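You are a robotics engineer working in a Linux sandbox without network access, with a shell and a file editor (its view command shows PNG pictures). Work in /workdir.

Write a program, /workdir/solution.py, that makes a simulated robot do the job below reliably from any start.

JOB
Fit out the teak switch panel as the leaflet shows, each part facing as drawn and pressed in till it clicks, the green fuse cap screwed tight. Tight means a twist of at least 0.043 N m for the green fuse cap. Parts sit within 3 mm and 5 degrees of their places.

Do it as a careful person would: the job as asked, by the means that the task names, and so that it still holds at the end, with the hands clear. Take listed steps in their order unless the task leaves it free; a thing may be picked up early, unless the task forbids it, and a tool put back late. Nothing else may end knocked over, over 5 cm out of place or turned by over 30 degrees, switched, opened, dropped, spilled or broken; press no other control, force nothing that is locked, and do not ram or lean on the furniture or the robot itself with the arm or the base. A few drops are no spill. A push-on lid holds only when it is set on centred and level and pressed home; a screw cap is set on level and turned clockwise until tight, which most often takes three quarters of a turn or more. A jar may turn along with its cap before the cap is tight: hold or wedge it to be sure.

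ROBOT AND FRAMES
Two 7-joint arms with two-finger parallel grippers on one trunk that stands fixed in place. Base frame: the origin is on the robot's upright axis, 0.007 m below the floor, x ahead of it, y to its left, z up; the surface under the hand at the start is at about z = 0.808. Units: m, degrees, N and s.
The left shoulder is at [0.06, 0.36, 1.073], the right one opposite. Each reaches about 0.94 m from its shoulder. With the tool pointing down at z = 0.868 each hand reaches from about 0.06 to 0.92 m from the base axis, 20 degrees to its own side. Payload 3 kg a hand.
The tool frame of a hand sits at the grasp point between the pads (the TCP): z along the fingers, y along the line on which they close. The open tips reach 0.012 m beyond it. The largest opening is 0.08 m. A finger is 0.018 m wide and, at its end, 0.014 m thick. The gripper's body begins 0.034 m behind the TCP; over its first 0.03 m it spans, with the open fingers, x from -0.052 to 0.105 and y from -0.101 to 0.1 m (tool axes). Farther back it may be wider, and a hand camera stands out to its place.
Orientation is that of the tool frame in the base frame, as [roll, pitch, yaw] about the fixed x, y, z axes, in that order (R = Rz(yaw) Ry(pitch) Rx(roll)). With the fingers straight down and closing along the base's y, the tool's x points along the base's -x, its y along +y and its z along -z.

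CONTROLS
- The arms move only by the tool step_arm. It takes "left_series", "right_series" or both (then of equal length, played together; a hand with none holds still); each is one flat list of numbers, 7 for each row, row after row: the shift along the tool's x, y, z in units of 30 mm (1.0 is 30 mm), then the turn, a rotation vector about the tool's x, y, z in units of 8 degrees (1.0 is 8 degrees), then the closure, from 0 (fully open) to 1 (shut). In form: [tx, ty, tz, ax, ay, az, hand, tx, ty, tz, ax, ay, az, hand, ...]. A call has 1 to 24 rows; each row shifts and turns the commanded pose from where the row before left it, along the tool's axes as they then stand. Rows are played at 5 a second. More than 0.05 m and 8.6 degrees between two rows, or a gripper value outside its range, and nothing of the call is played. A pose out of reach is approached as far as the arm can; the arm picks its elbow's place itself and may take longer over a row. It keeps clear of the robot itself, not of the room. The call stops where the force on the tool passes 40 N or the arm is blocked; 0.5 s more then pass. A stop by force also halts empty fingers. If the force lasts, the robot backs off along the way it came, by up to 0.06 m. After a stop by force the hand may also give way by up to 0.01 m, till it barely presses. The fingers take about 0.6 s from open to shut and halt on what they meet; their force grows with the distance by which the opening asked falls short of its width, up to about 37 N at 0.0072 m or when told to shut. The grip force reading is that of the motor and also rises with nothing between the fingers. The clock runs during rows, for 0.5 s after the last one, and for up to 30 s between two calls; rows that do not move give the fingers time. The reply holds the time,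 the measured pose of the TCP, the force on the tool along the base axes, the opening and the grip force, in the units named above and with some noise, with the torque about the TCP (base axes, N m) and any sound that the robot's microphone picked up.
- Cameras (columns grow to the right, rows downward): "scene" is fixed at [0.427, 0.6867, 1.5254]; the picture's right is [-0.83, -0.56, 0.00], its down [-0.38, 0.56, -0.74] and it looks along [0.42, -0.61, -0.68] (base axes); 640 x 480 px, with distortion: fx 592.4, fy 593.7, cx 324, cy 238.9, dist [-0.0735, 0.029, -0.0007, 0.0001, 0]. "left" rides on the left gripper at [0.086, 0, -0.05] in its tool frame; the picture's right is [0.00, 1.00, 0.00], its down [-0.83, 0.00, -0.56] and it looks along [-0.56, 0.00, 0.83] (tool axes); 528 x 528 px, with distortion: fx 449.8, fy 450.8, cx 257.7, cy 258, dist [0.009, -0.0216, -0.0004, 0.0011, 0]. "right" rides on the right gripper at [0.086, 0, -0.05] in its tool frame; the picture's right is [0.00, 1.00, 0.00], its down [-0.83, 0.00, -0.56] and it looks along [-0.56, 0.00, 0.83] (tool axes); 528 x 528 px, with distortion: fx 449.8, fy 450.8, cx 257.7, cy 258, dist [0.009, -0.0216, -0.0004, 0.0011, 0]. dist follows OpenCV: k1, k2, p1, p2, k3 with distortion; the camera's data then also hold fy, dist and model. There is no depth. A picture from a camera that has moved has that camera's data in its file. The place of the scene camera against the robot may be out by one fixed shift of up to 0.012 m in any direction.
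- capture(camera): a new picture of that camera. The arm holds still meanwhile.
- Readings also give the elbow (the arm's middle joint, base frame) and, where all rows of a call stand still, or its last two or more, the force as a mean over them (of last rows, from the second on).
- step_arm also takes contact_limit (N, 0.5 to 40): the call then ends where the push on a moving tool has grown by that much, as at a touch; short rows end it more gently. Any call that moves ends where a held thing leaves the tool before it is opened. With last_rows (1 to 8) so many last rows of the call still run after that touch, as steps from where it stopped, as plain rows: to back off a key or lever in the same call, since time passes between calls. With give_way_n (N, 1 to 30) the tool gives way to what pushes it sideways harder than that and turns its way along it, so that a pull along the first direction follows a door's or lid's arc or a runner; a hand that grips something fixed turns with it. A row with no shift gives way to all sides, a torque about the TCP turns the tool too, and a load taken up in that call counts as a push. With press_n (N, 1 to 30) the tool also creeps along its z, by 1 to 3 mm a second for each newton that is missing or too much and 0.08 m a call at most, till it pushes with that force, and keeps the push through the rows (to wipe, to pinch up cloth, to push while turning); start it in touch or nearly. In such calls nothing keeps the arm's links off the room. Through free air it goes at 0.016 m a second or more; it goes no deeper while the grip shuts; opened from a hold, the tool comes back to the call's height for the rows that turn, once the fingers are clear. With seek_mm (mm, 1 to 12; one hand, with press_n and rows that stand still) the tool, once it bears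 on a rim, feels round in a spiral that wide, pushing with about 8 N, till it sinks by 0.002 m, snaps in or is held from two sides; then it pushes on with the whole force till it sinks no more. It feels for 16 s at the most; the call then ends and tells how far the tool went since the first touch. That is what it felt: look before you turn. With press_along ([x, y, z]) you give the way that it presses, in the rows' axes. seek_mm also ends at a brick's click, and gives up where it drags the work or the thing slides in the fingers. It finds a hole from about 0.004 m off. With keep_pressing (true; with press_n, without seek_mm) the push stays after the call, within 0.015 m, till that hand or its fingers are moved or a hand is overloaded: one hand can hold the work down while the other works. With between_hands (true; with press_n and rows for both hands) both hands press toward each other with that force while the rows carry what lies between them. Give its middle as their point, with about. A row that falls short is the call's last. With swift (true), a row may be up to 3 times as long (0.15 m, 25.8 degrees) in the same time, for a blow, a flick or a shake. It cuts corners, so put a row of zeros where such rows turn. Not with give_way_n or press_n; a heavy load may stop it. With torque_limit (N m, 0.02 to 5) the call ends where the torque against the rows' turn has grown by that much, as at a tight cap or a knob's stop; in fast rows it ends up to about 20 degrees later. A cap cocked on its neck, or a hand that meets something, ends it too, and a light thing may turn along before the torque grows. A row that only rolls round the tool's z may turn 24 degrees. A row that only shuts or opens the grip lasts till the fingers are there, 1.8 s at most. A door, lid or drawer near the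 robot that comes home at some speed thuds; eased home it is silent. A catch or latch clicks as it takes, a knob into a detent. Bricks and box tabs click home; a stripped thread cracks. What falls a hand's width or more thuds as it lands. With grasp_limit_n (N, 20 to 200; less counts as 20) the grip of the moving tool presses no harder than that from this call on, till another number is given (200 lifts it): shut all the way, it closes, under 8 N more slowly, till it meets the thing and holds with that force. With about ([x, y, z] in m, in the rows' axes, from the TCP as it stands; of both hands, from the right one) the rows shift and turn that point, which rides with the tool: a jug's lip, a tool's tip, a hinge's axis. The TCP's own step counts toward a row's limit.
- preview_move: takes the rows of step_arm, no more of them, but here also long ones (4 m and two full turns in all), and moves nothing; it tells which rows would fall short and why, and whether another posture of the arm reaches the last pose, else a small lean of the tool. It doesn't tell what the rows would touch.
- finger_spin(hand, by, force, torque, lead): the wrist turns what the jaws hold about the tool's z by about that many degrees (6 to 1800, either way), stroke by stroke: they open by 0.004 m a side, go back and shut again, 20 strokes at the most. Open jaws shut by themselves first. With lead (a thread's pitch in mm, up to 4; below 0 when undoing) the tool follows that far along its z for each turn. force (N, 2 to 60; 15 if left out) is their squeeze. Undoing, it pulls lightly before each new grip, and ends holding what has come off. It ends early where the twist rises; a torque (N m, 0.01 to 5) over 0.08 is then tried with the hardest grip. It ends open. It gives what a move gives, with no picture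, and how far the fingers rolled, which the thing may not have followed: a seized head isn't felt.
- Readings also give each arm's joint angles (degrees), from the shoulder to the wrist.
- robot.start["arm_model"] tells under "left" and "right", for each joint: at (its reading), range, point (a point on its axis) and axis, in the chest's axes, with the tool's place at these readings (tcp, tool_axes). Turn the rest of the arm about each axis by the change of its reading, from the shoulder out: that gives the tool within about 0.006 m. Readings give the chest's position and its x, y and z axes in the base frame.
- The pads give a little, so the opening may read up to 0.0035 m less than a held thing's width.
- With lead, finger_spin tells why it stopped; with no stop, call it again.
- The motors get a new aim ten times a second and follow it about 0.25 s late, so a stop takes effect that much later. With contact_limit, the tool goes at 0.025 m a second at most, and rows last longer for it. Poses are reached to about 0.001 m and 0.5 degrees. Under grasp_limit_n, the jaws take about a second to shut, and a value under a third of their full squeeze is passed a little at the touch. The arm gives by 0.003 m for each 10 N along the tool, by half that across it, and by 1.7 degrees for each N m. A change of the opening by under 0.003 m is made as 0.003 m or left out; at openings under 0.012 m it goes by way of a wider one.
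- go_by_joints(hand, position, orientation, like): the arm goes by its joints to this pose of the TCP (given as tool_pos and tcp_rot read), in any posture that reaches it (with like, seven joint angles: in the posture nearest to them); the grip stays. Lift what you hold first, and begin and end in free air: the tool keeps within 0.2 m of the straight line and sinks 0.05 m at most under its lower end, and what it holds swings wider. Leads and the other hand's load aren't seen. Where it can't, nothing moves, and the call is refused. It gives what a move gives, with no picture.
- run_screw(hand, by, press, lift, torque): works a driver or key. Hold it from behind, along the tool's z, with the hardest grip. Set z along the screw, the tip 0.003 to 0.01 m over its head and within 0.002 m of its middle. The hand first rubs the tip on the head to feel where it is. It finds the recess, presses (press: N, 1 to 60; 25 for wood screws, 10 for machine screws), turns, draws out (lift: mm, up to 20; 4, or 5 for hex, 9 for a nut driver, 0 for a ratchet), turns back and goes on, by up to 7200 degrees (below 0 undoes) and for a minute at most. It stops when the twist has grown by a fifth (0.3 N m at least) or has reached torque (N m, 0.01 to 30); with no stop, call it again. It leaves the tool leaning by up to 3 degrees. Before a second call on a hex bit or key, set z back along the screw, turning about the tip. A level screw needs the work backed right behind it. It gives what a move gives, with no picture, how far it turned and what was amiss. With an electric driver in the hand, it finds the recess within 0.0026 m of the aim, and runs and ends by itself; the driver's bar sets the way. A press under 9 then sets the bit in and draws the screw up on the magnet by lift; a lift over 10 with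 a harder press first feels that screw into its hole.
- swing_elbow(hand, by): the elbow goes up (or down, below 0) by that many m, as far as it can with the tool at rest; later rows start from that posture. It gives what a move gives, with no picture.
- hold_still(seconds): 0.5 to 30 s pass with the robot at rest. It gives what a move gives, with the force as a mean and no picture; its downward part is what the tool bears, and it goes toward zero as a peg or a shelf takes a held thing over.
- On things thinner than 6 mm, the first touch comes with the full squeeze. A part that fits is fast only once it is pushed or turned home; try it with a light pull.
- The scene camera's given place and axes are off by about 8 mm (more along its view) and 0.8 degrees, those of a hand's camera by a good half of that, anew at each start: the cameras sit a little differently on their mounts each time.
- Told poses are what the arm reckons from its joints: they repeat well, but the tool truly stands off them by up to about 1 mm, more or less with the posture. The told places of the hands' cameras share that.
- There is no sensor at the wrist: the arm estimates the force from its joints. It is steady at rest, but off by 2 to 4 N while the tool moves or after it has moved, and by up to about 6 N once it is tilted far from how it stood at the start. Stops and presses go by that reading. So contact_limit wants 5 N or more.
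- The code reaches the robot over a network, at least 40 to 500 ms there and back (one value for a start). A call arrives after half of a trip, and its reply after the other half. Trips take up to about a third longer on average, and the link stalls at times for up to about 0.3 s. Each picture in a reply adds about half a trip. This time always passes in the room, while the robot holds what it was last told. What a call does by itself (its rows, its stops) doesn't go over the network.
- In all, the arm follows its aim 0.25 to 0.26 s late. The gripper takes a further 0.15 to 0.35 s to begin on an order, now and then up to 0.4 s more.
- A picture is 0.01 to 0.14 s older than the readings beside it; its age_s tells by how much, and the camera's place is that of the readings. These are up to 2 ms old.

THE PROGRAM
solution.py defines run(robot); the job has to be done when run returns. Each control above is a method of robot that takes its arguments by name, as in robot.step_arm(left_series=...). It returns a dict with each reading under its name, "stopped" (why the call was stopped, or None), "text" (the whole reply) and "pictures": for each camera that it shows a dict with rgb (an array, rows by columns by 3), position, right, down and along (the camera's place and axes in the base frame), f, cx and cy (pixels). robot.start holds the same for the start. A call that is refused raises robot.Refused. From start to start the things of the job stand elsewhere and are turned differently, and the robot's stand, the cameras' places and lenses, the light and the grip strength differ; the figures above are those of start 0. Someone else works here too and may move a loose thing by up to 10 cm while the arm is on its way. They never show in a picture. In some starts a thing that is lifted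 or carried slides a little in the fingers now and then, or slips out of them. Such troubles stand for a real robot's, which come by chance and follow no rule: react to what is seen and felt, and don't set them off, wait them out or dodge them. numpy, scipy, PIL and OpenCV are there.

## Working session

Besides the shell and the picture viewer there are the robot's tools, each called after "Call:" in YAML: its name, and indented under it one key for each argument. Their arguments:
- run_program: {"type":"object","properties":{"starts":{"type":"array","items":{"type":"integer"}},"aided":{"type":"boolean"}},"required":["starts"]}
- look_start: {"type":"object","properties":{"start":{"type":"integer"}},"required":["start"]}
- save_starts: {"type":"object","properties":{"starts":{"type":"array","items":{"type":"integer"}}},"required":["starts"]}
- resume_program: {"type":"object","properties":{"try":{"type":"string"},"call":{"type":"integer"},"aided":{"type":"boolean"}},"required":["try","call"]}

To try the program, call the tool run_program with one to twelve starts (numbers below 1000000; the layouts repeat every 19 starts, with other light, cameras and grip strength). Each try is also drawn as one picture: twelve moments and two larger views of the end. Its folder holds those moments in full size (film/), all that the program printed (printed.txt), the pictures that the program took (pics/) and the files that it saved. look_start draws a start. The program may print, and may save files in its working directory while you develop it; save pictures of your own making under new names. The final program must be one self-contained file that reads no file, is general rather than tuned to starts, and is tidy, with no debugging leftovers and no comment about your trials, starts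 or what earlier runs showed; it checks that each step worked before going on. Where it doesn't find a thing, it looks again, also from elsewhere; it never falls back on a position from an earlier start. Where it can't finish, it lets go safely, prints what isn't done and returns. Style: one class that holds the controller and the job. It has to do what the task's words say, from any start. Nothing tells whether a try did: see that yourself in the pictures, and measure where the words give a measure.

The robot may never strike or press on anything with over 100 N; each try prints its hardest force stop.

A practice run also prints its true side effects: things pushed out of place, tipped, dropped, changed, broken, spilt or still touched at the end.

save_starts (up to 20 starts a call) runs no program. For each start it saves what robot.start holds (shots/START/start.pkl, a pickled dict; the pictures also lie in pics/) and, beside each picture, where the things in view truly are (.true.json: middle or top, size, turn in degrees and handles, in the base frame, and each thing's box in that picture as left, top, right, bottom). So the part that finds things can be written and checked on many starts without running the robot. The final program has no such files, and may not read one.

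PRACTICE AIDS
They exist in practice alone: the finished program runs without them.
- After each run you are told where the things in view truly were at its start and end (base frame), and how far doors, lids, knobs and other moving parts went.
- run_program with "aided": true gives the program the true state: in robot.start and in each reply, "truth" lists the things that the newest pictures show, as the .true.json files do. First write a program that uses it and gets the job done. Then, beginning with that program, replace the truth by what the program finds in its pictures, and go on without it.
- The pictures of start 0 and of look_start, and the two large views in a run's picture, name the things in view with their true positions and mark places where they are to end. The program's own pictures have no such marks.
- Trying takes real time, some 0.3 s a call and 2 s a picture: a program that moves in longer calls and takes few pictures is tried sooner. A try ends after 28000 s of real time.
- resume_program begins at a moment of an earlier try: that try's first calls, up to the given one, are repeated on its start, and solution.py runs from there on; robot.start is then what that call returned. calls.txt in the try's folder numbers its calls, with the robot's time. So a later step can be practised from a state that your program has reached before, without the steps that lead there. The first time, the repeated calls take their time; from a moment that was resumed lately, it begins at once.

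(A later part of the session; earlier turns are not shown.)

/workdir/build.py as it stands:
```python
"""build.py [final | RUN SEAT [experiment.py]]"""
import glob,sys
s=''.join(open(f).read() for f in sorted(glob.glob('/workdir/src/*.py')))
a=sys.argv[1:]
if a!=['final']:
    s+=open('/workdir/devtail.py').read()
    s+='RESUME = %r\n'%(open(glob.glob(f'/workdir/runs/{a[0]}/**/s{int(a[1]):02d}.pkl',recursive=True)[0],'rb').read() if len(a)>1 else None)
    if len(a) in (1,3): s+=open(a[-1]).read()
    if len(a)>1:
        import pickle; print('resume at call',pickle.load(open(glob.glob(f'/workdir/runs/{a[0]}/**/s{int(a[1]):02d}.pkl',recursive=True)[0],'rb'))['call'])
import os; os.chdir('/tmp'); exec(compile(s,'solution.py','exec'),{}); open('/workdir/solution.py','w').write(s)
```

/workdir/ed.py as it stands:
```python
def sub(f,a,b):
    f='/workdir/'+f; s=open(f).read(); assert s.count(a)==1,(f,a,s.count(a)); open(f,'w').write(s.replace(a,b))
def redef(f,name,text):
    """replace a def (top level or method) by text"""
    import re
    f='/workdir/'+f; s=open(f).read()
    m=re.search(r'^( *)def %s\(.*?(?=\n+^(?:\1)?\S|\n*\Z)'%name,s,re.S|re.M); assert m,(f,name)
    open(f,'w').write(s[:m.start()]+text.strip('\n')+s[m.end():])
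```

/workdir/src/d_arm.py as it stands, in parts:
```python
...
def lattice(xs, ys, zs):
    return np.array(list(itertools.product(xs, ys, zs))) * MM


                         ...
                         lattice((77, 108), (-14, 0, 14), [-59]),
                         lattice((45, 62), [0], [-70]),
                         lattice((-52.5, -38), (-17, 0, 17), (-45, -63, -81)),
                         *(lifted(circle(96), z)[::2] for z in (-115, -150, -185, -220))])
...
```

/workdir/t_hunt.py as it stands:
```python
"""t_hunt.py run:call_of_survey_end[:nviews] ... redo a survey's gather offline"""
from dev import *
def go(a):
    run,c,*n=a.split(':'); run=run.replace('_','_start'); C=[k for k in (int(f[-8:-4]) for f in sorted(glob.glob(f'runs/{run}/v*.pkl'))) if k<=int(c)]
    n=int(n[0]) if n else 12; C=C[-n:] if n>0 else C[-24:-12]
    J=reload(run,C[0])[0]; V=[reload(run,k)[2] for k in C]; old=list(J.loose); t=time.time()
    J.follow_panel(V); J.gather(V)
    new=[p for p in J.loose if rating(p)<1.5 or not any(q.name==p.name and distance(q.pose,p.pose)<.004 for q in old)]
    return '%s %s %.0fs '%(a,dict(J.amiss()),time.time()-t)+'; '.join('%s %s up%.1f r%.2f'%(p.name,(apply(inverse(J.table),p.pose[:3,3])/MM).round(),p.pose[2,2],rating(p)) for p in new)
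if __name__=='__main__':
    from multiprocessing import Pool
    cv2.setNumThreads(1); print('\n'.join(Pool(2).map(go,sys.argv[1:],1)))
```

```bash
cd /workdir && cat src/h_job.py
```

```text
    # Handling parts.

    def hover(self, arm, tool, target):
        """Takes a picture of a thing from a little above and behind a tool pose."""
        poses = np.array([shift(z=up * MM) @ tool @ shift(z=-back * MM)
                          for up in (20, 35, 50, 70, 100) for back in (10, 25, 40, 55, 75)])
        seen = apply_each(np.linalg.inv(poses @ arm.mount), apply(target.pose, [target.form.middle]))[:, 0]
        self.map_out()
        return self.look_from(arm, poses, 20 * (seen[:, 1] / seen[:, 2]) ** 2 + 30 * seen[:, 2])

    def straddle(self, arm, part, tool):
        """Lowers the fingers round a part, as narrow and as far to one side as its neighbours ask for."""
        width = opening_for(tool, apply(part.pose, part.form.corners))
        asides, savings = np.array([(0, 0), (0, 2), (0, 4), (-1, 2), (1, 2), (-1, 3.5), (1, 3.5)]).T * MM
        tools, openings = np.array([tool @ shift(y=y) for y in asides]), np.minimum(width - savings, OPEN)
        gaps = np.full(len(tools), 4 * MM)
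        for form, pose in self.things(part):
            points = apply_each(inverse(pose) @ tools, finger_points(openings))
            gaps = np.min([gaps, *(depth(hull, points).min(1) for hull in form.hulls)], axis=0)
        best = np.argmax(gaps - 0.5 * (abs(asides) + savings / 2))
        arm.opening = openings[best]
        self.travel(arm, shift(*0.028 * across(UP, tool[:3, 1])) @ tools[best])
        if self.ease(arm, tools[best], 3 * MM) > 4 * MM:
            raise RuntimeError(f"the fingers met something over the {part.name}")

    def pick(self, plan):
        """Picks a part up, unless a close look shows that a new plan is needed."""
        arm, part = plan.arm, plan.part
        name, planned = part.name, part.pose
        self.review(self.hover(arm, plan.pick, part), part)
        if part.name != name or distance(part.pose, planned) > 3 * MM or angle(part.pose, planned) > 8:
            return False
        tool = part.pose @ inverse(planned) @ plan.pick
        self.straddle(arm, part, tool)
        self.set_grip(arm, 0)
        width = self.reply[arm.name + "_opening"]
        if width < plan.width / 2:
            raise RuntimeError(f"the fingers missed the {name}")
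        error = departure(self.tool(arm), tool, tool) * [1, 0, 1, 0, 1, 0] * UNITS
        part.grasp, part.width, part.picked, arm.held = plan.grasp @ nudge(error), width + MM, tool, part
        self.loose = [other for other in self.loose if other is not part]
        self.sounds = ""
        if self.on_panel(part) and self.ease(arm, shift(z=0.02) @ tool, 2 * MM) > 3 * MM:
            self.ease(arm, tool, 2 * MM)
            self.release(arm)
            self.balks = 0
            raise RuntimeError(f"the {name} does not come out of the panel")
        self.lift(arm, tool[2, 3] + 0.03 - arm.aim[2, 3])
        view = self.look(arm)
        self.check_square(view, part)
        self.check_hold(arm, view)
        return True

    def release(self, arm):
        part = arm.held
        part.pose = self.tool(arm) @ inverse(part.grasp)
        arm.aim = self.tool(arm)
        self.set_grip(arm, opening_for(part.grasp, part.form.corners))
        arm.held = None
        self.loose.append(part)
        self.lift(arm, 0.04)

    def carry(self, arm, direct):
        """Takes the held part to its seat, or to a place for a new grip."""
        part, misses = arm.held, 0
        for _ in range(7):
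            seat = self.seat_for(part)
            plan = self.plan(part, seat, arm, direct and misses < 3 and seat is SEATS[len(self.fitted)])
            if plan.cost >= HIT:
                break
            host, entry = self.host_of(plan, seat)
            on_host = host and inverse(host.pose) @ plan.place
            if not self.try_travel(arm, shift(z=entry + 0.016) @ plan.place @ part.grasp):
                continue
            view = self.look(arm)
            if not self.check_hold(arm, view) or part.name != seat.name:
                continue
            if host is None:
                self.check_neighbours(view, part)
                return self.put_down(arm, plan.place)
            if self.insert(arm, self.sight(view, host, part) @ on_host, entry, misses):
                return self.release(arm)
            misses += 1
        raise RuntimeError(f"the {part.name} does not go to its place in this grip")

    def host_of(self, plan, seat):
        """What the part is to be stuck into, if anything, and how deep."""
        if plan.final:
            return self.panel, seat.entry
        if plan.place[2, 3] - self.table[2, 3] > 0.012 and plan.part.name in BLOCK_HOLES and plan.place[2, 2] > 0.99:
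            return next(part for part in self.loose if part.name == "block"), seat.entry
        return None, 0

    def put_down(self, arm, place):
        if self.ease(arm, place @ arm.held.grasp, 2 * MM) > 4 * MM:
            raise RuntimeError(f"something lies where the {arm.held.name} was to be set down")
        self.release(arm)

    def insert(self, arm, place, entry, misses):
        """Feeds the held part in, as deep as the hand has room; tells whether it went in."""
        def entered():
            return rim[2, 3] - self.tool(arm)[2, 3] > min(depth - 1.5 * MM, 0.3 * entry + 1.5 * MM)

        part = arm.held
        rim = shift(z=entry) @ place @ part.grasp
        depths = np.arange(4 * MM, entry, MM / 2)
        costs = self.effort(arm, np.array([shift(z=-depth) @ rim for depth in depths]),
                            np.full(len(depths), opening_for(part.grasp, part.form.corners)))
        depth = depths[costs < costs[0] + 3].max(initial=depths[0])
        self.ease(arm, shift(z=4 * MM) @ rim, 3 * MM)
        if self.tool(arm)[2, 3] - rim[2, 3] < 6 * MM:
            self.steer(arm, shift(z=4 * MM) @ rim)
            self.ease(arm, shift(z=-4 * MM - depth) @ arm.aim, MM)
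            if misses and not entered():
                self.play(arm, [arm.aim] * 3, press_n=8, seek_mm=3, press_along=list(-arm.aim[2, :3]))
                arm.aim = self.tool(arm)
        if entered():
            return True
        self.lift(arm, 0.012)
        return False

    def drag(self, part):
        """Draws a part that is awkward to pinch over the cloth; tells whether it has set about that."""
        plan, planned = self.plan_drag(part), part.pose
        if plan is None:
            return False
        arm = plan.arm
        self.review(self.hover(arm, plan.tool, part), part)
        if distance(part.pose, planned) < 3 * MM:
            arm.opening = 0
            self.travel(arm, shift(z=0.015) @ plan.tool)
            if self.ease(arm, shift(z=-6 * MM) @ plan.tool, MM) > 9 * MM:
                raise RuntimeError(f"the fingers met something over the {part.name}")
            self.play(arm, straight(arm.aim, plan.motion @ arm.aim, 4 * MM), press_n=5, press_along=list(-arm.aim[2, :3]))
            arm.aim, part.pose = self.tool(arm), plan.motion @ part.pose
            self.lift(arm, 0.04)
        return True

    def rake(self, part):
        """Draws a part that is out of reach nearer with a cover frame."""
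        plans = [self.plan_rake(part, frame) for frame in self.loose if frame.name == "cover frame" != part.name]
        plan = min(plans, key=lambda plan: plan.cost, default=Record(cost=HIT))
        if plan.cost >= HIT:
            raise RuntimeError(f"the {part.name} cannot be taken hold of")
        if self.pick(plan):
            arm, frame = plan.arm, plan.part
            self.map_out()
            self.travel(arm, shift(z=0.04) @ plan.place @ frame.grasp)
            view = self.look(arm)
            self.check_hold(arm, view)
            self.check_neighbours(view, frame)
            if self.ease(arm, shift(z=2 * MM) @ plan.place @ frame.grasp, 2 * MM) > 3 * MM:
                raise RuntimeError(f"the cover frame does not go round the {part.name}")
            self.ease(arm, plan.motion @ arm.aim, 3 * MM)
            self.put_down(arm, shift(z=-2 * MM) @ arm.aim @ inverse(frame.grasp))
            self.survey()

    def come_over(self, seat, part, tips, opening):
        """Brings a hand over a part in its seat and checks the part; gives the arm and the best tool pose."""
        place = self.panel.pose @ seat.place
        self.map_out(part)
        costs = [self.effort(arm, shift(z=seat.loose) @ place @ tips, np.full(len(tips), opening))
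                 + [angle(arm.aim, place @ tip) / 100 + 8 * (1 + tip[2, 2]) for tip in tips]
                 + 2 * distance(arm.aim, place) + self.qualms(arm, place @ tips) for arm in self.arms]
        arm, tip = np.unravel_index(np.argmin(costs), np.shape(costs))
        arm, tip = self.arms[arm], tips[tip]
        view = self.hover(arm, shift(z=part.pose[2, 3] - place[2, 3]) @ place @ tip, part)
        place = self.sight(view, self.panel) @ seat.place
        self.check_seated(view, part, place, seat.entry)
        arm.opening = opening
        return arm, place @ tip, part.pose[2, 3] - place[2, 3]

    def press(self, seat, part):
        """Presses a part home with the fingertips."""
        opening, height = (v * MM for v in PRESS_SPOTS.get(part.name, (0, part.form.high[2] / MM)))
        tips = fingertips(range(90, 450, 180 if part.name in ("cover frame", "bell push") else 15), 30)
        arm, tool, proud = self.come_over(seat, part, shift(z=height + 0.01) @ tips, opening)
        self.follow(arm, straight(arm.aim, shift(z=proud) @ tool, 0.01))
        self.ease(arm, shift(z=-0.014) @ tool, 1.5 * MM)
        for _ in range(14):
            force = np.array(self.reply[arm.name + "_force"])
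            if "snap" in self.sounds or force[2] > 35:
                break
            self.play(arm, [shift(*(force - [0, 0, 42]) / [6, 6, 9] * MM) @ arm.aim] * 2)
        self.lift(arm, 0.04)
        if "snap" not in self.sounds:
            self.balks += 1
            raise RuntimeError(f"the {part.name} did not click")

    def screw(self, seat, part):
        """Turns the cap till the twist stops it, and makes sure with a new grip."""
        tips = np.array([shift(z=18 * MM) @ lean(tilt, toward) @ turn("z", yaw) @ DOWN for yaw in range(0, 360, 15)
                         for tilt, toward in [(0, 0), *itertools.product((2, 4, 6), range(-30, 31, 30))]])
        arm, tool, proud = self.come_over(seat, part, tips, 30 * MM)
        self.follow(arm, straight(arm.aim, shift(z=0.02) @ tool, 0.01))
        self.steer(arm, shift(z=proud) @ tool)
        rolled = []
        while len(rolled) < 5 and self.ask("finger_spin", arm, by=720, force=15, torque=TWIST, lead=1.5):
            rolled.append(self.reply["fingers rolled"])
            if "rose to the torque" in self.reply["text"] and len(rolled) > 1 and rolled[-1] < 20:
                self.set_grip(arm, 30 * MM)
                self.lift(arm, 0.03)
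                if self.come_over(seat, part, tips, 30 * MM)[2] < MM:
                    return
                break
        self.balks += 1
        raise RuntimeError("the fuse cap did not screw down tight")

    # The job.

    def seat_for(self, part):
        return next(seat for seat in SEATS[len(self.fitted):] if seat.name == part.name)

    def on_panel(self, part):
        return (abs(apply(inverse(self.panel.pose) @ part.pose, part.form.middle)[:2]) < PANEL.high[:2]).all()

    def stands_in(self, seat, part):
        off = inverse(self.panel.pose @ seat.place) @ part.pose
        return (part.name == seat.name and np.linalg.norm(off[:2, 3]) < 4 * MM and off[2, 3] < seat.entry - 2 * MM
                and min(angle(off, alike) for alike in symmetries(part.name)) < 11)

    def far_off(self, part):
        return min(np.linalg.norm(apply(part.pose, part.form.middle) - arm.shoulder) for arm in self.arms) > 0.9

    def choose(self, seat):
        """The plan for the handiest part for a seat.

        Parts that have strayed onto the panel come first, and so do far ones while a frame is there to rake with.
        """
        parts = [part for part in self.loose if self.on_panel(part) and part.name != "block"]
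        if seat.name == "cover frame":
            parts = parts or [part for part in self.loose if self.far_off(part) and part.name in SMALL]
        parts = parts or [part for part in self.loose if part.name == seat.name]
        if not parts:
            raise RuntimeError(f"no {seat.name} is in sight")
        plans = []
        for part in sorted(parts, key=lambda part: part.pose[0, 3] - part.pose[2, 2]):
            if all(plan.cost > 8 for plan in plans):
                plans.append(self.plan(part, self.seat_for(part), direct=part.name == seat.name and self.balks < 2))
        return min(plans, key=lambda plan: plan.cost)

    def bring(self, seat):
        """Brings a part into a seat, loosely. One that has twice not gone home is taken out for a fresh start."""
        for _ in range(14):
            for part in self.loose:
                if self.stands_in(seat, part) and self.balks < 2:
                    return part
            plan = self.choose(seat)
            if self.drag(plan.part):
                continue
            if plan.cost >= HIT:
                self.rake(plan.part)
            elif self.pick(plan):
                direct, self.balks = self.balks < 2, 0
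                self.carry(plan.arm, direct)
        raise RuntimeError(f"the {seat.name} does not come to lie well")

    def free_hands(self):
        """Lifts the hands clear, and sets down what they still hold."""
        for arm in self.arms:
            part, arm.held, arm.aim = arm.held, None, self.tool(arm)
            if part is None and arm.opening == 0:
                self.set_grip(arm, self.reply[arm.name + "_opening"] + PLAY)
            self.lift(arm, max(self.table[2, 3] + 0.115 - arm.aim[2, 3], 0))
            self.set_grip(arm, arm.opening)
            if part and self.reply[arm.name + "_opening"] > 2 * MM:
                arm.held = part
                self.set_aside(arm)

    def set_aside(self, arm):
        """Sets the held part down by feel on a bare spot, if it can be done, the way up that it was found."""
        part = arm.held
        self.map_out()
        reach = apply(inverse(part.grasp), part.form.edge[::4])
        poses = np.array([shift(*apply(self.table, [*spot, 0.025])) @ turn("z", yaw) @ rigid(facing[:3, :3], [0, 0, 0])
                          for facing in (part.picked, DOWN) for spot in self.free_spots() for yaw in range(0, 360, 20)])
        shadow = apply_each(inverse(self.table) @ poses, reach) * [1, 1, 0] + [0, 0, 14.5 * MM]
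        costs = self.effort(arm, poses, np.full(len(poses), part.width + 2 * PLAY)) + np.linspace(0, 8, len(poses))
        costs += nearness(self.relief, shadow, (HIT, HIT, BARRED, 2)) + BARRED * (inland(shadow).min(1) < 0.02)
        for _ in range(4):
            pose = poses[np.argmin(costs + 2 * self.qualms(arm, poses))]
            if self.try_travel(arm, shift(z=0.09) @ pose):
                if self.ease(arm, shift(z=-0.015) @ pose, 3 * MM) < 0.04:
                    self.set_grip(arm, part.width + 2 * PLAY)
                    arm.held = None
                    return self.lift(arm, 0.09)
                self.lift(arm, 0.03)
            arm.mishaps.append(pose)
        raise RuntimeError(f"there is no room to set the {part.name} down")

    def fill(self, seat):
        """Fits a part in a seat. After any trouble it takes stock of the table and goes on from there."""
        self.sounds, self.balks = "", 0
        for attempt in range(ATTEMPTS):
            try:
                if attempt or not self.loose:
                    self.free_hands()
                    self.survey()
                part = self.bring(seat)
                (self.screw if seat.name == "fuse cap" else self.press)(seat, part)
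            except (RuntimeError, self.robot.Refused) as trouble:
                print(f"Trouble: {trouble}.")
                for arm in self.arms:
                    if distance(arm.aim, arm.home) > 0.02:
                        arm.mishaps.append(arm.aim)
            else:
                part.pose = self.panel.pose @ seat.place
                self.loose = [other for other in self.loose if other is not part]
                self.fitted.append(part)
                for arm in self.arms:
                    arm.mishaps.clear()
                return
        raise RuntimeError(f"the {seat.name} could not be fitted")

    def get_ready(self):
        self.find_panel()
        poses = [self.calibrate(arm) for arm in self.arms]
        self.set_room(poses[0] @ nudge(departure(*poses[::-1], poses[0]) * UNITS / 2))

    def withdraw(self):
        """Lets go of what is held, and takes both hands clear of the work."""
        for arm in self.arms:
            if arm.held:
                self.ease(arm, shift(z=self.table[2, 3] - arm.aim[2, 3]) @ arm.aim, 3 * MM)
                self.release(arm)
        for arm in self.arms:
            self.go_home(arm)

    def work(self):
        try:
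            if self.panel is None:
                self.get_ready()
            for seat in SEATS[len(self.fitted):]:
                self.fill(seat)
        except (RuntimeError, self.robot.Refused) as trouble:
            print(f"Stopping: {trouble}.")
        for step in (self.free_hands, self.withdraw) if self.panel else ():
            try:
                step()
            except (RuntimeError, self.robot.Refused) as trouble:
                print(f"Trouble: {trouble}.")
        left = self.wanted()[:-1]
        print(f"Not fitted: {', '.join(left)}." if left else "All parts have clicked home and the fuse cap is tight.")


def run(robot):
    PanelFitter(robot).work()
```

```bash
cd /workdir && python - <<'E'
from ed import *
sub('src/d_arm.py',"""                         lattice((45, 62), [0], [-70]),
""","""                         lattice((92, 110), (-14, 0, 14), [-78]),
                         lattice((45, 62), [0], [-70]),
""")
E
python build.py && (timeout 560 python t_plan.py 14 3 2>&1 | tail -50)
```

```text
14 77s: pilot  9 r45/54:5>5 l45/54:35v>50 | fuse h 8 r45/54:44>40v r45/54:0>0 | switch 8 l45/54:24v>60 r45/54:20>20 | switch 7 l45/54:30>55v l45/54:30>30 | switch 8 l45/54:6>5 r45/54:55v>30 | switch 9 r45/54:34>50v r45/54:0>0 | regula 2 r45/54:30>30 | main s 0 r45/54:0>0 | blank 4 l45/54:30v>55 | switch 6 l45/54:24v>60 l45/54:20>20 | socket 0 r45/54:0>0 | switch 8 r45/54:4>5 r45/54:25v>60 | bell p 6 l45/54:6>5 l45/54:55v>30 | cover  3 r60/69:0>0 | cover  3 l60/69:10>10 | socket 3 r11/31:10v>10v | knob 2 r26/35:7>10 | fuse c 28!!! r23/56:0>15 l18/27:40v>50 at [  92. -146.]
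3 77s: pilot  11 r45/54:5>5 r45/54:30v>55 | fuse h 18!!! r33/42:6>5 l45/54:45v>40 at [  87. -185.] | switch 2 r45/54:34v>50 | switch 8 l45/54:22v>15v r45/54:45v>40 | switch 6 l45/54:34v>50 l45/54:35>35 | switch 7 l45/54:29v>55 r45/54:35>35 | regula 5 l45/54:10v>10v r45/54:20>20 | main s 0 r45/54:0>0 | blank 4 l45/54:30v>55 | switch 10 l45/54:23v>60 l45/54:10>10 | socket 1 r45/54:1>0 | switch 14!!! r45/64:54v>30 at [ -69. -341.] | bell p 3 r45/54:78>10v | cover  3 r60/69:1>0 | cover  3 l60/69:0>0 | socket 1 r11/31:1>0 | knob 4 l26/35:39>40 | fuse c 13 r18/27:13v>10v r18/27:55v>35
```

```bash
cd /workdir && cat src/f_looking.py src/g_planning.py
```

```text
    # Looking.

    def things(self, *left_out):
        """Shapes and poses of what may stand in a camera's way."""
        standing = [self.panel, self.leaflet, *self.loose, *self.fitted]
        return [(thing.form, thing.pose) for thing in standing if not any(thing is t for t in left_out)]

    def look(self, arm):
        picture = self.call("capture", camera=arm.name)["pictures"][arm.name]
        tool = camera_pose(picture) @ inverse(arm.told_mount)
        jaw = shift(y=self.reply[arm.name + "_opening"] / 2)
        view = Record(tool=tool, pose=tool @ arm.mount, fx=picture["f"], fy=picture.get("fy", picture["f"]),
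                      cx=picture["cx"], cy=picture["cy"], dist=picture.get("dist", [0] * 5), tones=None,
                      rgb=cv2.GaussianBlur(picture["rgb"].astype(np.float32), (0, 0), 0.7),
                      fingers=[(FINGER, tool @ turn("z", a) @ jaw) for a in (0, 180)])
        if self.panel:
            self.balance(arm, view)
        return view

    def balance(self, arm, view):
        """Sets a picture's colours against the cloth, or from close by against how it has looked so far."""
        cream = np.median(arm.creams, axis=0)
        view.close = view.tool[2, 3] < self.panel.pose[2, 3] + 0.11
        cloth = ground_grid(self.table, (-0.135, 0.26), (-0.385, 0.385), 4 * MM).reshape(-1, 3)
        pixels, inside = project(view, cloth)
        inside[inside] = ~hidden(cloth[inside], view.pose[:3, 3], self.things() + view.fingers)
        if inside.sum() > 1200 and not view.close:
            cream, mean = cream_of(view.rgb, pixels[inside])
            arm.creams.append(mean)
        view.tones = tones_of(view.rgb) - np.float32(cream)
        view.tones[(view.rgb.max(-1) > 248) & (view.rgb.min(-1) > 200), 1:] = PAINTS["white"][1:3]

    def look_at(self, arm, point, facing, reach):
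        """Takes a picture of a point, with the tool facing as asked or as near to that as is safe."""
        changes = list(itertools.product((0, 12, 24), range(0, 360, 45), range(-60, 61, 20), (1, 1.2, 1.5)))
        poses = []
        for tilt, toward, yaw, farther in changes:
            turned = lean(tilt, toward) @ turn("z", yaw) @ facing
            poses.append(shift(*point - apply(turned @ arm.mount, [0, 0, reach * farther])) @ turned)
        return self.look_from(arm, np.array(poses), abs(np.array(changes)) @ [0.08, 0, 0.04, 4])

    def look_from(self, arm, poses, fees):
        """Takes a picture from the best of some tool poses that the arm gets to."""
        arm.opening = OPEN
        for _ in range(3):
            costs = self.effort(arm, poses, np.full(len(poses), OPEN), moving=True) + self.qualms(arm, poses)
            if self.try_travel(arm, poses[np.argmin(costs + fees)]):
                return self.look(arm)
        raise RuntimeError(f"the {arm.name} arm does not get to where it has to look")

    def set_room(self, pose):
        """Takes the pose in which the panel is first found, and with it that of the table and the leaflet."""
        self.panel = Record(name="panel", form=PANEL, pose=pose)
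        self.table = pose @ shift(z=-PANEL_HEIGHT)
        self.leaflet = Record(form=LEAFLET, pose=self.table @ LEAFLET_PLACE)
        self.map_out()

    def move_panel(self, pose):
        """Follows the panel and what is fitted to it, where it has slid over the table."""
        gone = inverse(self.panel.pose) @ pose
        motion = self.panel.pose @ shift(*gone[:2, 3]) @ turn("z", heading(gone[:, 0])) @ inverse(self.panel.pose)
        if np.linalg.norm(apply(gone, PANEL.corners) - PANEL.corners, axis=1).max() > 1.5 * MM:
            for thing in [self.panel, *self.fitted]:
                thing.pose = motion @ thing.pose

    def find_panel(self):
        for arm, (x, y) in itertools.product(self.arms, ((0.56, 0.03), (0.5, 0.25), (0.45, -0.05))):
            self.travel(arm, shift(x, y * arm.side, arm.shoulder[2] + 0.03) @ DOWN)
            found = spot_panel(self.look(arm), np.arange(0.79, 0.92, 0.012), range(-30, 31, 3))
            if found.support > 0.55:
                self.set_room(shift(*found.pose[:3, 3]) @ turn("z", heading(found.pose[:, 0])))
                return
        raise RuntimeError("the panel is not in sight")

    def calibrate(self, arm):
        """Measures how the hand's camera truly sits, from pictures of the panel from five sides."""
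        pose, sightings = self.panel.pose, []
        toward = heading(pose[:3, 3] - arm.shoulder)
        for yaw, tilt in ((0, 20), (70, 8), (0, 0), (-70, 8), (-150, 30)):
            facing = lean(tilt, toward) @ turn("z", toward + arm.side * yaw) @ DOWN
            view = self.look_at(arm, apply(pose, [-0.015, 0, 0]), facing, 0.255)
            view.tones = None
            found = max(spot_panel(view, pose[2, 3] + np.arange(-3, 4) * 6 * MM, heading(pose[:, 0]) + np.r_[-1.5, 0, 1.5]),
                        fit(PANEL, pose, [view], (15, 15, 15, 1.5, 1.5, 4), axes=pose, reaches=(4, 2, 1.2)),
                        key=lambda result: result.support)
            if found.support > 0.6:
                doubt = np.linalg.inv(found.sharpness) + np.diag([0.3, 0.3, 0.3, 0.08, 0.08, 0.08]) ** 2
                weight = np.linalg.inv(np.linalg.cholesky(doubt))
                sightings.append((view.tool, inverse(view.pose) @ found.pose, weight))
                arm.mount, pose = adjust_mount(arm.mount, arm.told_mount, pose, sightings)
        if len(sightings) < 3:
            raise RuntimeError(f"the {arm.name} camera does not make out the panel")
        return pose

    def survey(self):
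        """Finds the panel and the loose parts anew, and looks from elsewhere while any is amiss."""
        views, ahead = [], heading(self.table[:, 0])
        for outlooks in OUTLOOKS:
            self.map_out()
            for arm in sorted(self.arms, key=lambda arm: -distance(arm.aim, arm.home)):
                for x, y, yaw, tilt in outlooks + self.chance.normal(0, [0.005, 0.005, 4, 1], (len(outlooks), 4)):
                    facing = lean(tilt, ahead) @ turn("z", ahead + arm.side * yaw) @ DOWN
                    views.append(self.look_at(arm, apply(self.table, [x, y * arm.side, 0]), facing, 0.325))
            self.follow_panel(views)
            self.gather(views)
            if not self.amiss():
                break
        self.map_out()

    def follow_panel(self, views):
        def fit_at(guess):
            return fit(assembly(len(self.fitted)), guess, plain, (8, 8, 1, 0.2, 0.2, 4), reaches=(6, 3, 1.5))

        plain, pose = [Record(**vars(view) | {"tones": None}) for view in views], self.panel.pose
        seen = fit_at(pose)
        for view in plain:
            if seen.support < 0.45:
                guess = spot_panel(view, [pose[2, 3]], heading(pose[:, 0]) + np.arange(-30, 31, 3)).pose
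                seen = max(seen, fit_at(guess), key=lambda found: found.support)
        if seen.support > 0.35:
            self.move_panel(seen.pose)

    def wanted(self):
        return [seat.name for seat in SEATS[len(self.fitted):]] + ["block"]

    def amiss(self):
        """The names of the parts that have not been made out clearly."""
        return Counter(self.wanted()[:-1]) - Counter(part.name for part in self.loose if rating(part) > 1.45)

    def gather(self, views):
        """Makes out the loose parts: where they were, at rest on the table, in the open seat, or astray."""
        known, self.loose = self.loose, []
        others, seat = self.things(), SEATS[len(self.fitted)]
        guesses = [(part.name, part.pose) for part in known]
        guesses += propose(set(self.wanted()), views, self.table, (-0.17, 0.3), (-0.42, 0.42), others)
        found = [examine(name, pose, views, others) for name, pose in guesses]
        found += [examine(seat.name, self.panel.pose @ seat.place @ turn("x", tilt) @ shift(z=z), views, others, ASKEW)
                  for z in np.arange(MM, seat.entry, 3 * MM) for tilt in (-15, 0, 15)]
        self.name_parts(found, known, views)
        for name in self.amiss():
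            self.loose = [part for part in self.loose if rating(part) > 1.45]
            for poses in self.strays(name, views):
                finds = [examine(name, pose, views, self.things(), ASKEW, (4, 3, 2, 1.2)) for pose in poses]
                found += finds
                if any(rating(part) > 1.5 and convincing(part) and self.can_lie(part) for part in finds):
                    break
            self.name_parts(found, known, views)

    def strays(self, name, views):
        """Sets of poses to try for a part that has fallen: lying on the panel, wedged in a slot, or anyhow."""
        yield [pose for level in (0, 12 * MM) for _, pose in
               propose([name], views, self.panel.pose @ shift(z=level), (-0.12, 0.12), (-0.15, 0.15), self.things())]
        yield [self.panel.pose @ seat.place @ shift(pitch / 8 * MM, 0, 13 * MM) @ turn("y", pitch) @ turn("z", yaw)
               for seat in SEATS[len(self.fitted):] for family in (NARROW, WIDE) if {name, seat.name} <= set(family)
               for pitch in range(-45, 46, 15) for yaw in range(0, 360 // TURNS_ALIKE[name], 180)]
        self.map_out()
        surface = np.dstack([relief_cells(), self.relief[0] - MARGINS[0]])[::2, ::2]
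        surface[inland(surface) < 0, 2] = 10
        yield from hunt(name, apply(self.table, surface), views, self.things(), self.chance)

    def can_lie(self, part):
        """Whether a find is clear of the panel's wood, the table, the leaflet and other parts, and does not float."""
        points = apply(part.pose, part.form.edge)
        by_panel, over = apply(inverse(self.panel.pose), points), apply(inverse(self.table), points)
        outside = depth(PANEL.hulls[0], by_panel)
        in_row = (abs(abs(by_panel[:, 0]) - max(ROWS) * MM) < 0.024) & (by_panel[:, 2] > -0.026)
        return (in_row[outside < -2.5 * MM].all() and outside.max() > 7 * MM and inland(over.mean(0)) > 0
                and -3.5 * MM < over[:, 2].min() < (0.07 if outside.min() < 0.02 else 0.036)
                and depth(LEAFLET.hulls[0], apply(inverse(self.leaflet.pose), points.mean(0))) > 5 * MM
                and not any(overlap(part, other) for other in self.loose + self.fitted))

    def name_parts(self, found, known, views):
        """Takes the best finds as the loose parts, and shares the wanted names out among them."""
        self.loose = []
        for part in sorted(filter(convincing, found), key=lambda part: -part.merit):
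            if self.can_lie(part):
                self.loose.append(part)
        wanted = self.wanted()
        options = [readings(part, views, self.things(part)) for part in self.loose]
        worth = np.zeros((len(options), len(wanted)))
        for (i, named), (j, name) in itertools.product(enumerate(options), enumerate(wanted)):
            if name in named:
                stayed = any(old.name == name and distance(old.pose, named[name].pose) < 5 * MM for old in known)
                worth[i, j] = max(named[name].merit / (named[name].sight + 300) + 0.05 * stayed, 0)
        self.loose = []
        for i, j in zip(*linear_sum_assignment(worth, maximize=True)):
            if worth[i, j] > 0.5 * worth[i].max():
                part = options[i][wanted[j]]
                part.odds = {name: min(rating(other) - rating(part), 0) for name, other in options[i].items()}
                self.loose.append(part)

    def check_neighbours(self, view, part):
        """Makes sure that the things around a part still lie as they did, and refreshes their poses."""
        for other in self.loose:
            if other is not part and distance(other.pose, part.pose) < 0.15:
                others = self.things(other) + [(part.form, part.pose)]
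                seen = examine(other.name, other.pose, [view], others, (2, 2, 0.5, 1, 1, 2), (3, 1.5))
                if seen.sight > 250 and rating(seen) < 0.4:
                    raise RuntimeError(f"the {other.name} is no longer where it was")
                if seen.sight > 400 and rating(seen) > 1.7:
                    other.pose = seen.pose

    def recognise(self, view, part):
        """Corrects a part's name and facing where a close picture plainly shows otherwise."""
        others = self.things(part)
        believed = examine(part.name, part.pose, [view], others, (1, 1, 1, 1, 1, 2), (2, 1.2))
        best = max(readings(part, [view], others, (1, 1, 1, 1, 1, 2)).values(),
                   key=lambda option: rating(option) + part.odds[option.name] * (option.name != part.name))
        if rating(best) + part.odds[best.name] < rating(believed) + 0.2 or best.name not in self.wanted():
            return True
        kin = [other for other in self.loose if other.name == best.name != part.name]
        if kin:
            mistaken = max(kin, key=lambda other: other.odds[part.name])
            mistaken.name, mistaken.form = part.name, part.form
        part.name, part.form, part.pose = best.name, best.form, best.pose
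        return False

    def review(self, view, part):
        """Refreshes a part's pose from a close picture."""
        self.check_neighbours(view, part)
        seen = max((examine(part.name, shift(x * MM, y * MM) @ part.pose, [view], self.things(part),
                            (3, 3, 0.7, 1, 1, 4), (3, 2, 1.2)) for x in (-3, 0, 3) for y in (-3, 0, 3)),
                   key=lambda found: rating(found) - 30 * distance(found.pose, part.pose))
        part.pose = seen.pose
        if not self.recognise(view, part):
            seen = examine(part.name, part.pose, [view], self.things(part))
        if rating(seen) < 1.3:
            raise RuntimeError(f"the {part.name} is no longer where it was")

    def check_square(self, view, part):
        """Measures how far a part that was pinched askew has come square to the pads."""
        square = view.tool @ inverse(part.grasp)
        unmoved = min(view.tool @ inverse(part.picked) @ part.pose @ symmetries(part.name),
                      key=lambda pose: angle(pose, square))
        if angle(unmoved, square) > 10:
            seen = max((examine(part.name, shift(*y * MM * view.tool[:3, 1]) @ pose, [view], (),
                                (1.5, 2, 1.5, 1, 1, 1), (2, 1.5, 0.7), view.tool)
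                        for pose in [square, *straight(square, unmoved, sweep=4)] for y in (-3, 0, 3)), key=rating)
            part.grasp = inverse(seen.pose) @ view.tool

    def check_hold(self, arm, view):
        """Measures how the part sits in the fingers, and tells whether that is about as it was thought to."""
        def trial(x, z, pitch, twist, freedom):
            pose = view.tool @ shift(x * MM, 0, z * MM) @ turn("y", pitch) @ turn("z", twist) @ inverse(part.grasp)
            return examine(part.name, pose, [view], (), (3, 0.7, 3, *freedom), (3, 1.5, 0.7), view.tool)

        def merit(seen):
            length, found = traced(part.form, seen.pose, view)
            slid, turned = np.linalg.norm(departure(seen.pose, expected, view.tool).reshape(2, 3), axis=1)
            doubt = (seen is not steady) + slid ** 0.5 + (turned > 2) * (1 + turned ** 0.5)
            return 2 * (found - 0.3 * length) / max(usual, length / 1.3) + 0.3 * seen.colour - 0.1 * doubt

        part = arm.held
        if self.reply[arm.name + "_opening"] < part.width - 6 * MM:
            raise RuntimeError(f"the {part.name} has left the fingers")
        expected = view.tool @ inverse(part.grasp)
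        usual = traced(part.form, expected, view)[0] + 1
        steady = examine(part.name, expected, [view], (), (1, 0.4, 0.15, 0.2, 0.15, 0.3), (1.5, 0.7),
                         view.tool @ turn("y", -55))
        trials = [steady]
        for x, z in itertools.product((-3, 0, 3), (-3, 0, 3, 6)):
            trials += [trial(x, z, 0, 0, (1, 0.3, 1)), *(trial(x, z, a, 0, (1, 4, 1)) for a in (-8, 0, 8))]
        if max(trials, key=merit).support < 0.5:
            shifts = (-12, -6, 0, 6, 12)
            wide = [*itertools.product(shifts, shifts, range(-45, 46, 15), [0]),
                    *itertools.product(shifts[1:4], shifts[1:4], (-15, 0, 15), (-20, -10, 10, 20))]
            trials += [trial(*start, (3, 5, 3)) for start in wide]
        seen = max(trials, key=merit)
        if rating(seen) < 1 or seen.support < 0.25:
            raise RuntimeError(f"the {part.name} is not made out in the fingers")
        part.pose, part.support = seen.pose, seen.support
        self.recognise(view, part)
        part.grasp = inverse(part.pose) @ view.tool
        return distance(part.pose, expected) < 2.5 * MM and angle(part.pose, expected) < 3

    def sight(self, view, host, *carried):
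        """The pose of the panel or the block, as the arm that took a close picture reckons it."""
        form = assembly(len(self.fitted)) if host is self.panel else host.form
        others = self.things(host, *self.fitted) + [(part.form, part.pose) for part in carried]
        plain = [Record(**vars(view) | {"tones": None})]
        fits = [fit(form, host.pose, plain, (1.5, 1.5, 1, 0.1, 0.1, 0.4), others, reaches=(2, 1, 0.6))]
        fits += [fit(form, host.pose @ shift(x * MM, y * MM), plain, (4, 4, 0.7, 0.1, 0.1, 3), others,
                     reaches=(3, 2, 1, 0.6)) for x in (-5, 0, 5) for y in (-5, 0, 5)]
        seen = max(fits, key=lambda found: found.support - 10 * distance(found.pose, host.pose))
        a_slot_off = [fit(form, seen.pose @ shift(y=y * MM), plain, (1.5, 1.5, 1, 0.1, 0.1, 1), others,
                          reaches=(2, 1, 0.6)).support for y in (-PITCH, PITCH)]
        moved = distance(seen.pose, host.pose) > 2 * MM
        if seen.support < max(0.42 if moved else 0.35, max(a_slot_off) - 0.09):
            raise RuntimeError(f"the {host.name} is no longer where it was")
        if host is self.panel:
            self.move_panel(seen.pose)
        return seen.pose

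    def check_seated(self, view, part, place, entry):
        """Measures how a part stands over its place."""
        others = self.things(part)
        seen = max((examine(part.name, shift(z=z) @ place, [view], others, (1, 1, 2, 2, 2, 2), (2, 1, 0.7))
                    for z in np.arange(MM, entry, 2 * MM)), key=rating)
        part.pose = seen.pose
        if rating(seen) < 1.25 or angle(seen.pose, place) > 8 or not self.recognise(view, part):
            raise RuntimeError(f"the {part.name} does not stand in its seat")
        return seen

    # Planning.

    def free_spots(self):
        """Bare spots of the table, the roomiest first."""
        cells = relief_cells()
        free = (self.relief[0] < 3 * MM) & (inland(cells) > 0.02) & (cells[..., 0] < 0.14)
        room = cv2.distanceTransform(free.astype(np.uint8), cv2.DIST_L2, 5) * CELL
        merit = np.minimum(room, 0.05) + 0.1 * room - 0.03 * cells[..., 0] - (room < 0.02)
        for _ in range(9):
            spot = cells.reshape(-1, 2)[merit.argmax()]
            merit[np.linalg.norm(cells - spot, axis=-1) < 0.07] -= 0.5
            yield spot

    def stations(self, part):
        """Poses in which a part can be set down for a new grip, and what each costs."""
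        found = [(block.pose @ BLOCK_HOLES[part.name], 0) for block in self.loose
                 if block.name == "block" and part.name in BLOCK_HOLES]
        for spot in self.free_spots():
            fee = 2 * (part.name == "socket guard") + 45 * max(0.12 - inland(spot), 0)
            fee += distance(self.table @ shift(*spot), part.pose)
            for rest in rests(part.name):
                if rest[2, 2] < -0.5 or part.name in NARROW + WIDE and abs(rest[2, 0]) > 0.5:
                    continue
                if part.name == "fuse cap" and rest[2, 2] > 0.1:
                    continue
                span = 360 // TURNS_ALIKE[part.name] if rest[2, 2] > 0.999 else 360
                poses = np.array([shift(*spot) @ turn("z", yaw) @ rest for yaw in range(0, span, 30)])
                points = apply_each(poses, part.form.edge[::4]) * [1, 1, 0] + [0, 0, 14.5 * MM]
                costs = nearness(self.relief, points, (HIT, HIT, HIT, 1)) + HIT * (inland(points).min(1) < 0.015) + fee
                costs += 4 * (part.name == "knob" and rest[2, 2] < 0.1)
                found += [(self.table @ pose, cost) for pose, cost in zip(poses, costs) if cost < BARRED]
        return [pose for pose, _ in found], np.array([cost for _, cost in found])

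    def holdings(self, part, pose, holds, nudges=NUDGES[0]):
        """For each arm and grasp, the cost and the tool pose of the best way to hold a part at a pose."""
        middle, corners = shift(*apply(pose, part.form.middle)), apply(pose, part.form.corners)
        ways = [(middle @ twist @ inverse(middle) @ pose @ alike, shift(y=aside), fee)
                for twist, aside, fee in nudges for alike in symmetries(part.name)]
        poses, asides, fees = map(np.array, zip(*ways))
        x, y, z = poses[:, 2, :3] @ holds[:, :3, :3].T
        way, hold = np.nonzero((z < -0.05) & (x > -0.85) & (abs(y) < (0.2 if part.name in ROUND else 0.5)))
        tools = poses[way] @ holds[hold] @ asides[way]
        openings = opening_for(tools, corners)
        costs = np.full((len(self.arms), *z.shape), np.inf)
        skin = np.vstack([part.form.edge, part.form.dot])
        spans = caught(holds, skin) if len(nudges) > 1 else np.zeros(len(holds))
        for cost, arm in zip(costs, self.arms):
            near = np.flatnonzero((openings < OPEN + 3 * MM)
                                  & (np.linalg.norm(tools[:, :3, 3] - arm.shoulder, axis=1) < REACH))
            for first in range(0, len(near), 2000):
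                k = near[first:first + 2000]
                efforts = self.effort(arm, tools[k], openings[k]) + self.qualms(arm, tools[k])
                pushed = np.flatnonzero(np.isfinite(efforts) & (fees[way[k]] > 0))
                efforts[pushed] += HIT * (caught(tools[k[pushed]], apply(pose, skin)) < 0.9 * spans[hold[k[pushed]]])
                cost[way[k], hold[k]] = efforts
        costs += fees[:, None] + 2 * (1 + z) ** 4
        best = costs.argmin(1)
        return costs.min(1), poses[best] @ holds @ asides[best]

    def plan(self, part, seat, holder=None, direct=True, slack=1.5):
        """The cheapest way to bring a part to its seat, with new grips on the way where they help.

        The result tells how the part is to be picked up, and where it is to go first.
        """
        self.map_out(part)
        holds, widths, faults = grasps(part.name)
        if holder:
            holds, widths, faults = np.r_[holds, [part.grasp]], np.r_[widths, part.width], np.r_[faults, HIT]
        elif part.name in ROUND:
            part.pose = part.pose @ turn("z", heading(part.pose[2]))
        picks, tools = self.holdings(part, part.pose, holds)
        picks += faults
        if holder:
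            picks[:] = np.inf
            picks[int(holder is self.arms[1]), -1] = 0
        slant = between(-holds[:, :3, 2], UP)
        sight = between(unit(holds[:, :3, :3] @ self.arms[0].mount[:3, 3]), UP)
        places = [self.panel.pose @ seat.place @ shift(z=seat.loose)]
        last = self.holdings(part, places[0], holds)[0] + (slant / 45) ** 2 + ((sight - 60) / 10).clip(0) ** 2
        options = last[None]
        if (picks + options).min() > 4.5 or not direct:
            for nudges, enough in zip(NUDGES[1:], (1, BARRED)):
                if not holder and picks.min() > enough:
                    picks, tools = self.holdings(part, part.pose, holds, nudges)
                    picks += 1.5 * faults
            useful = (faults < 1.3) | (picks.min(0) < picks.min() + slack) | np.isfinite(last).any(0) & (slant > 25)
            stations, fees = self.stations(part)
            places += stations
            there = np.full((len(stations), *last.shape), np.inf, np.float32)
            for costs, station in zip(there, stations):
                costs[:, useful] = self.holdings(part, station, holds[useful])[0]
            for _ in range(3):
                onward = (there + faults + options.min(0)).min((1, 2))
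                options = np.r_[last[None], there + (onward + fees + 3)[:, None, None]]
        totals = picks + options
        totals[0] += 0 if direct else HIT
        if totals.min() >= HIT and slack < HIT and not holder:
            return self.plan(part, seat, holder, direct, HIT)
        place, arm, hold = np.unravel_index(totals.argmin(), totals.shape)
        tool = self.holdings(part, places[place], holds[[hold]])[1][arm, 0]
        return Record(cost=totals.min(), part=part, arm=self.arms[arm], pick=tools[arm, hold],
                      grasp=holds[hold], width=widths[hold],
                      place=shift(z=-seat.loose * (place == 0)) @ tool @ inverse(holds[hold]), final=place == 0)

    def awkwardness(self, part, pose, nudges):
        holds, _, faults = grasps(part.name)
        return (self.holdings(part, pose, holds, nudges)[0] + faults).min()

    def obstacles(self, part, poses):
        """What it costs to slide a part over the cloth through poses."""
        points = apply_each(inverse(self.table) @ poses, part.form.edge[::3]) * [1, 1, 0] + [0, 0, 7.5 * MM]
        return nearness(self.relief, points, (HIT, 3, 1, 0)).max() + HIT * (inland(points[-1]).min() < 0.01)

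    def drags(self, part):
        """The ways in which the fingertips can draw a flat-topped part over the cloth."""
        top = [*apply(part.pose, part.form.middle)[:2], apply(part.pose, part.form.corners)[:, 2].max()]
        tips = shift(*top) @ fingertips(range(0, 360, 15), 50)
        for toward, length in itertools.product(range(0, 360, 15), (0.02, 0.04, 0.07)):
            way = np.array([shift(*turn("z", toward)[:3, 0] * gone) for gone in np.linspace(0, length, 10)])
            fee = self.obstacles(part, way[2:] @ part.pose) + 10 * length
            for arm in self.arms if fee < HIT else ():
                costs = np.max([self.effort(arm, step @ tips, np.zeros(len(tips))) for step in way[::3]], axis=0)
                costs += fee + self.qualms(arm, tips) + 1 + tips[:, 2, 2]
                yield Record(cost=costs.min(), arm=arm, tool=tips[costs.argmin()], motion=way[-1])

    def plan_drag(self, part):
        """The drag that makes a part easiest to pinch, if any pays."""
        flat = part.name in NARROW + WIDE or part.name == "knob" and abs(part.pose[2, 2]) > 0.99
        if not flat or abs(part.pose[2, :3]).max() < 0.98 or self.on_panel(part):
            return None
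        self.map_out(part)
        best = None
        for nudges, worst in zip(NUDGES, (12, BARRED)):
            bar = min(self.awkwardness(part, part.pose, nudges), worst) - 4
            if best or bar < 0:
                break
            for drag in self.drags(part):
                if drag.cost < bar:
                    drag.cost += self.awkwardness(part, drag.motion @ part.pose, nudges)
                if drag.cost < bar:
                    best, bar = drag, drag.cost
        return best

    def plan_rake(self, part, frame):
        """How a cover frame can be laid round a part and pulled toward the robot."""
        holds, widths, faults = grasps(frame.name)
        self.map_out(frame)
        picks, tools = self.holdings(frame, frame.pose, holds)
        self.map_out(frame, part)
        x, y, _ = apply(inverse(self.table) @ part.pose, part.form.middle)
        best = Record(cost=HIT)
        for yaw, length in itertools.product(range(-150, -29, 10), (0.06, 0.1)):
            centred = self.table @ shift(x, y) @ turn("z", yaw)
            inside = apply(inverse(centred) @ part.pose, part.form.corners)
            way = np.array([centred @ shift(y=inside[:, 1].max() - 0.086 - gone) for gone in np.linspace(0, length, 7)])
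            fee = self.obstacles(frame, way) + HIT * (abs(inside[:, 0]).max() > 0.021) + 1 / length
            if fee < best.cost:
                costs, starts = self.holdings(frame, way[0], holds)
                motion = way[-1] @ inverse(way[0])
                costs += [self.effort(arm, motion @ start, widths + PLAY) for arm, start in zip(self.arms, starts)]
                costs += picks + faults + fee
                arm, hold = np.unravel_index(costs.argmin(), costs.shape)
                if costs.min() < best.cost:
                    best = Record(cost=costs.min(), part=frame, arm=self.arms[arm], pick=tools[arm, hold],
                                  grasp=holds[hold], width=widths[hold], motion=motion,
                                  place=starts[arm, hold] @ inverse(holds[hold]))
        return best
```

```bash
cd /workdir && (timeout 500 python t_hunt.py 031_35:1614:-1 2>&1 | tail -12 | cut -c1-250); python build.py; tail -5 solution.py
```

```text
031_35:1614:-1 {} 6s socket guard [-41. -19.  58.] up1.0 r1.63
    except Exception:
        print(traceback.format_exc()[-700:])
    pickle.dump(dict(_state(J), call=_S.calls), open('s99.pkl', 'wb'))
    print('fitted', len(J.fitted), 'calls', _S.calls, 'cpu %.0f' % time.process_time())
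RESUME = None
```

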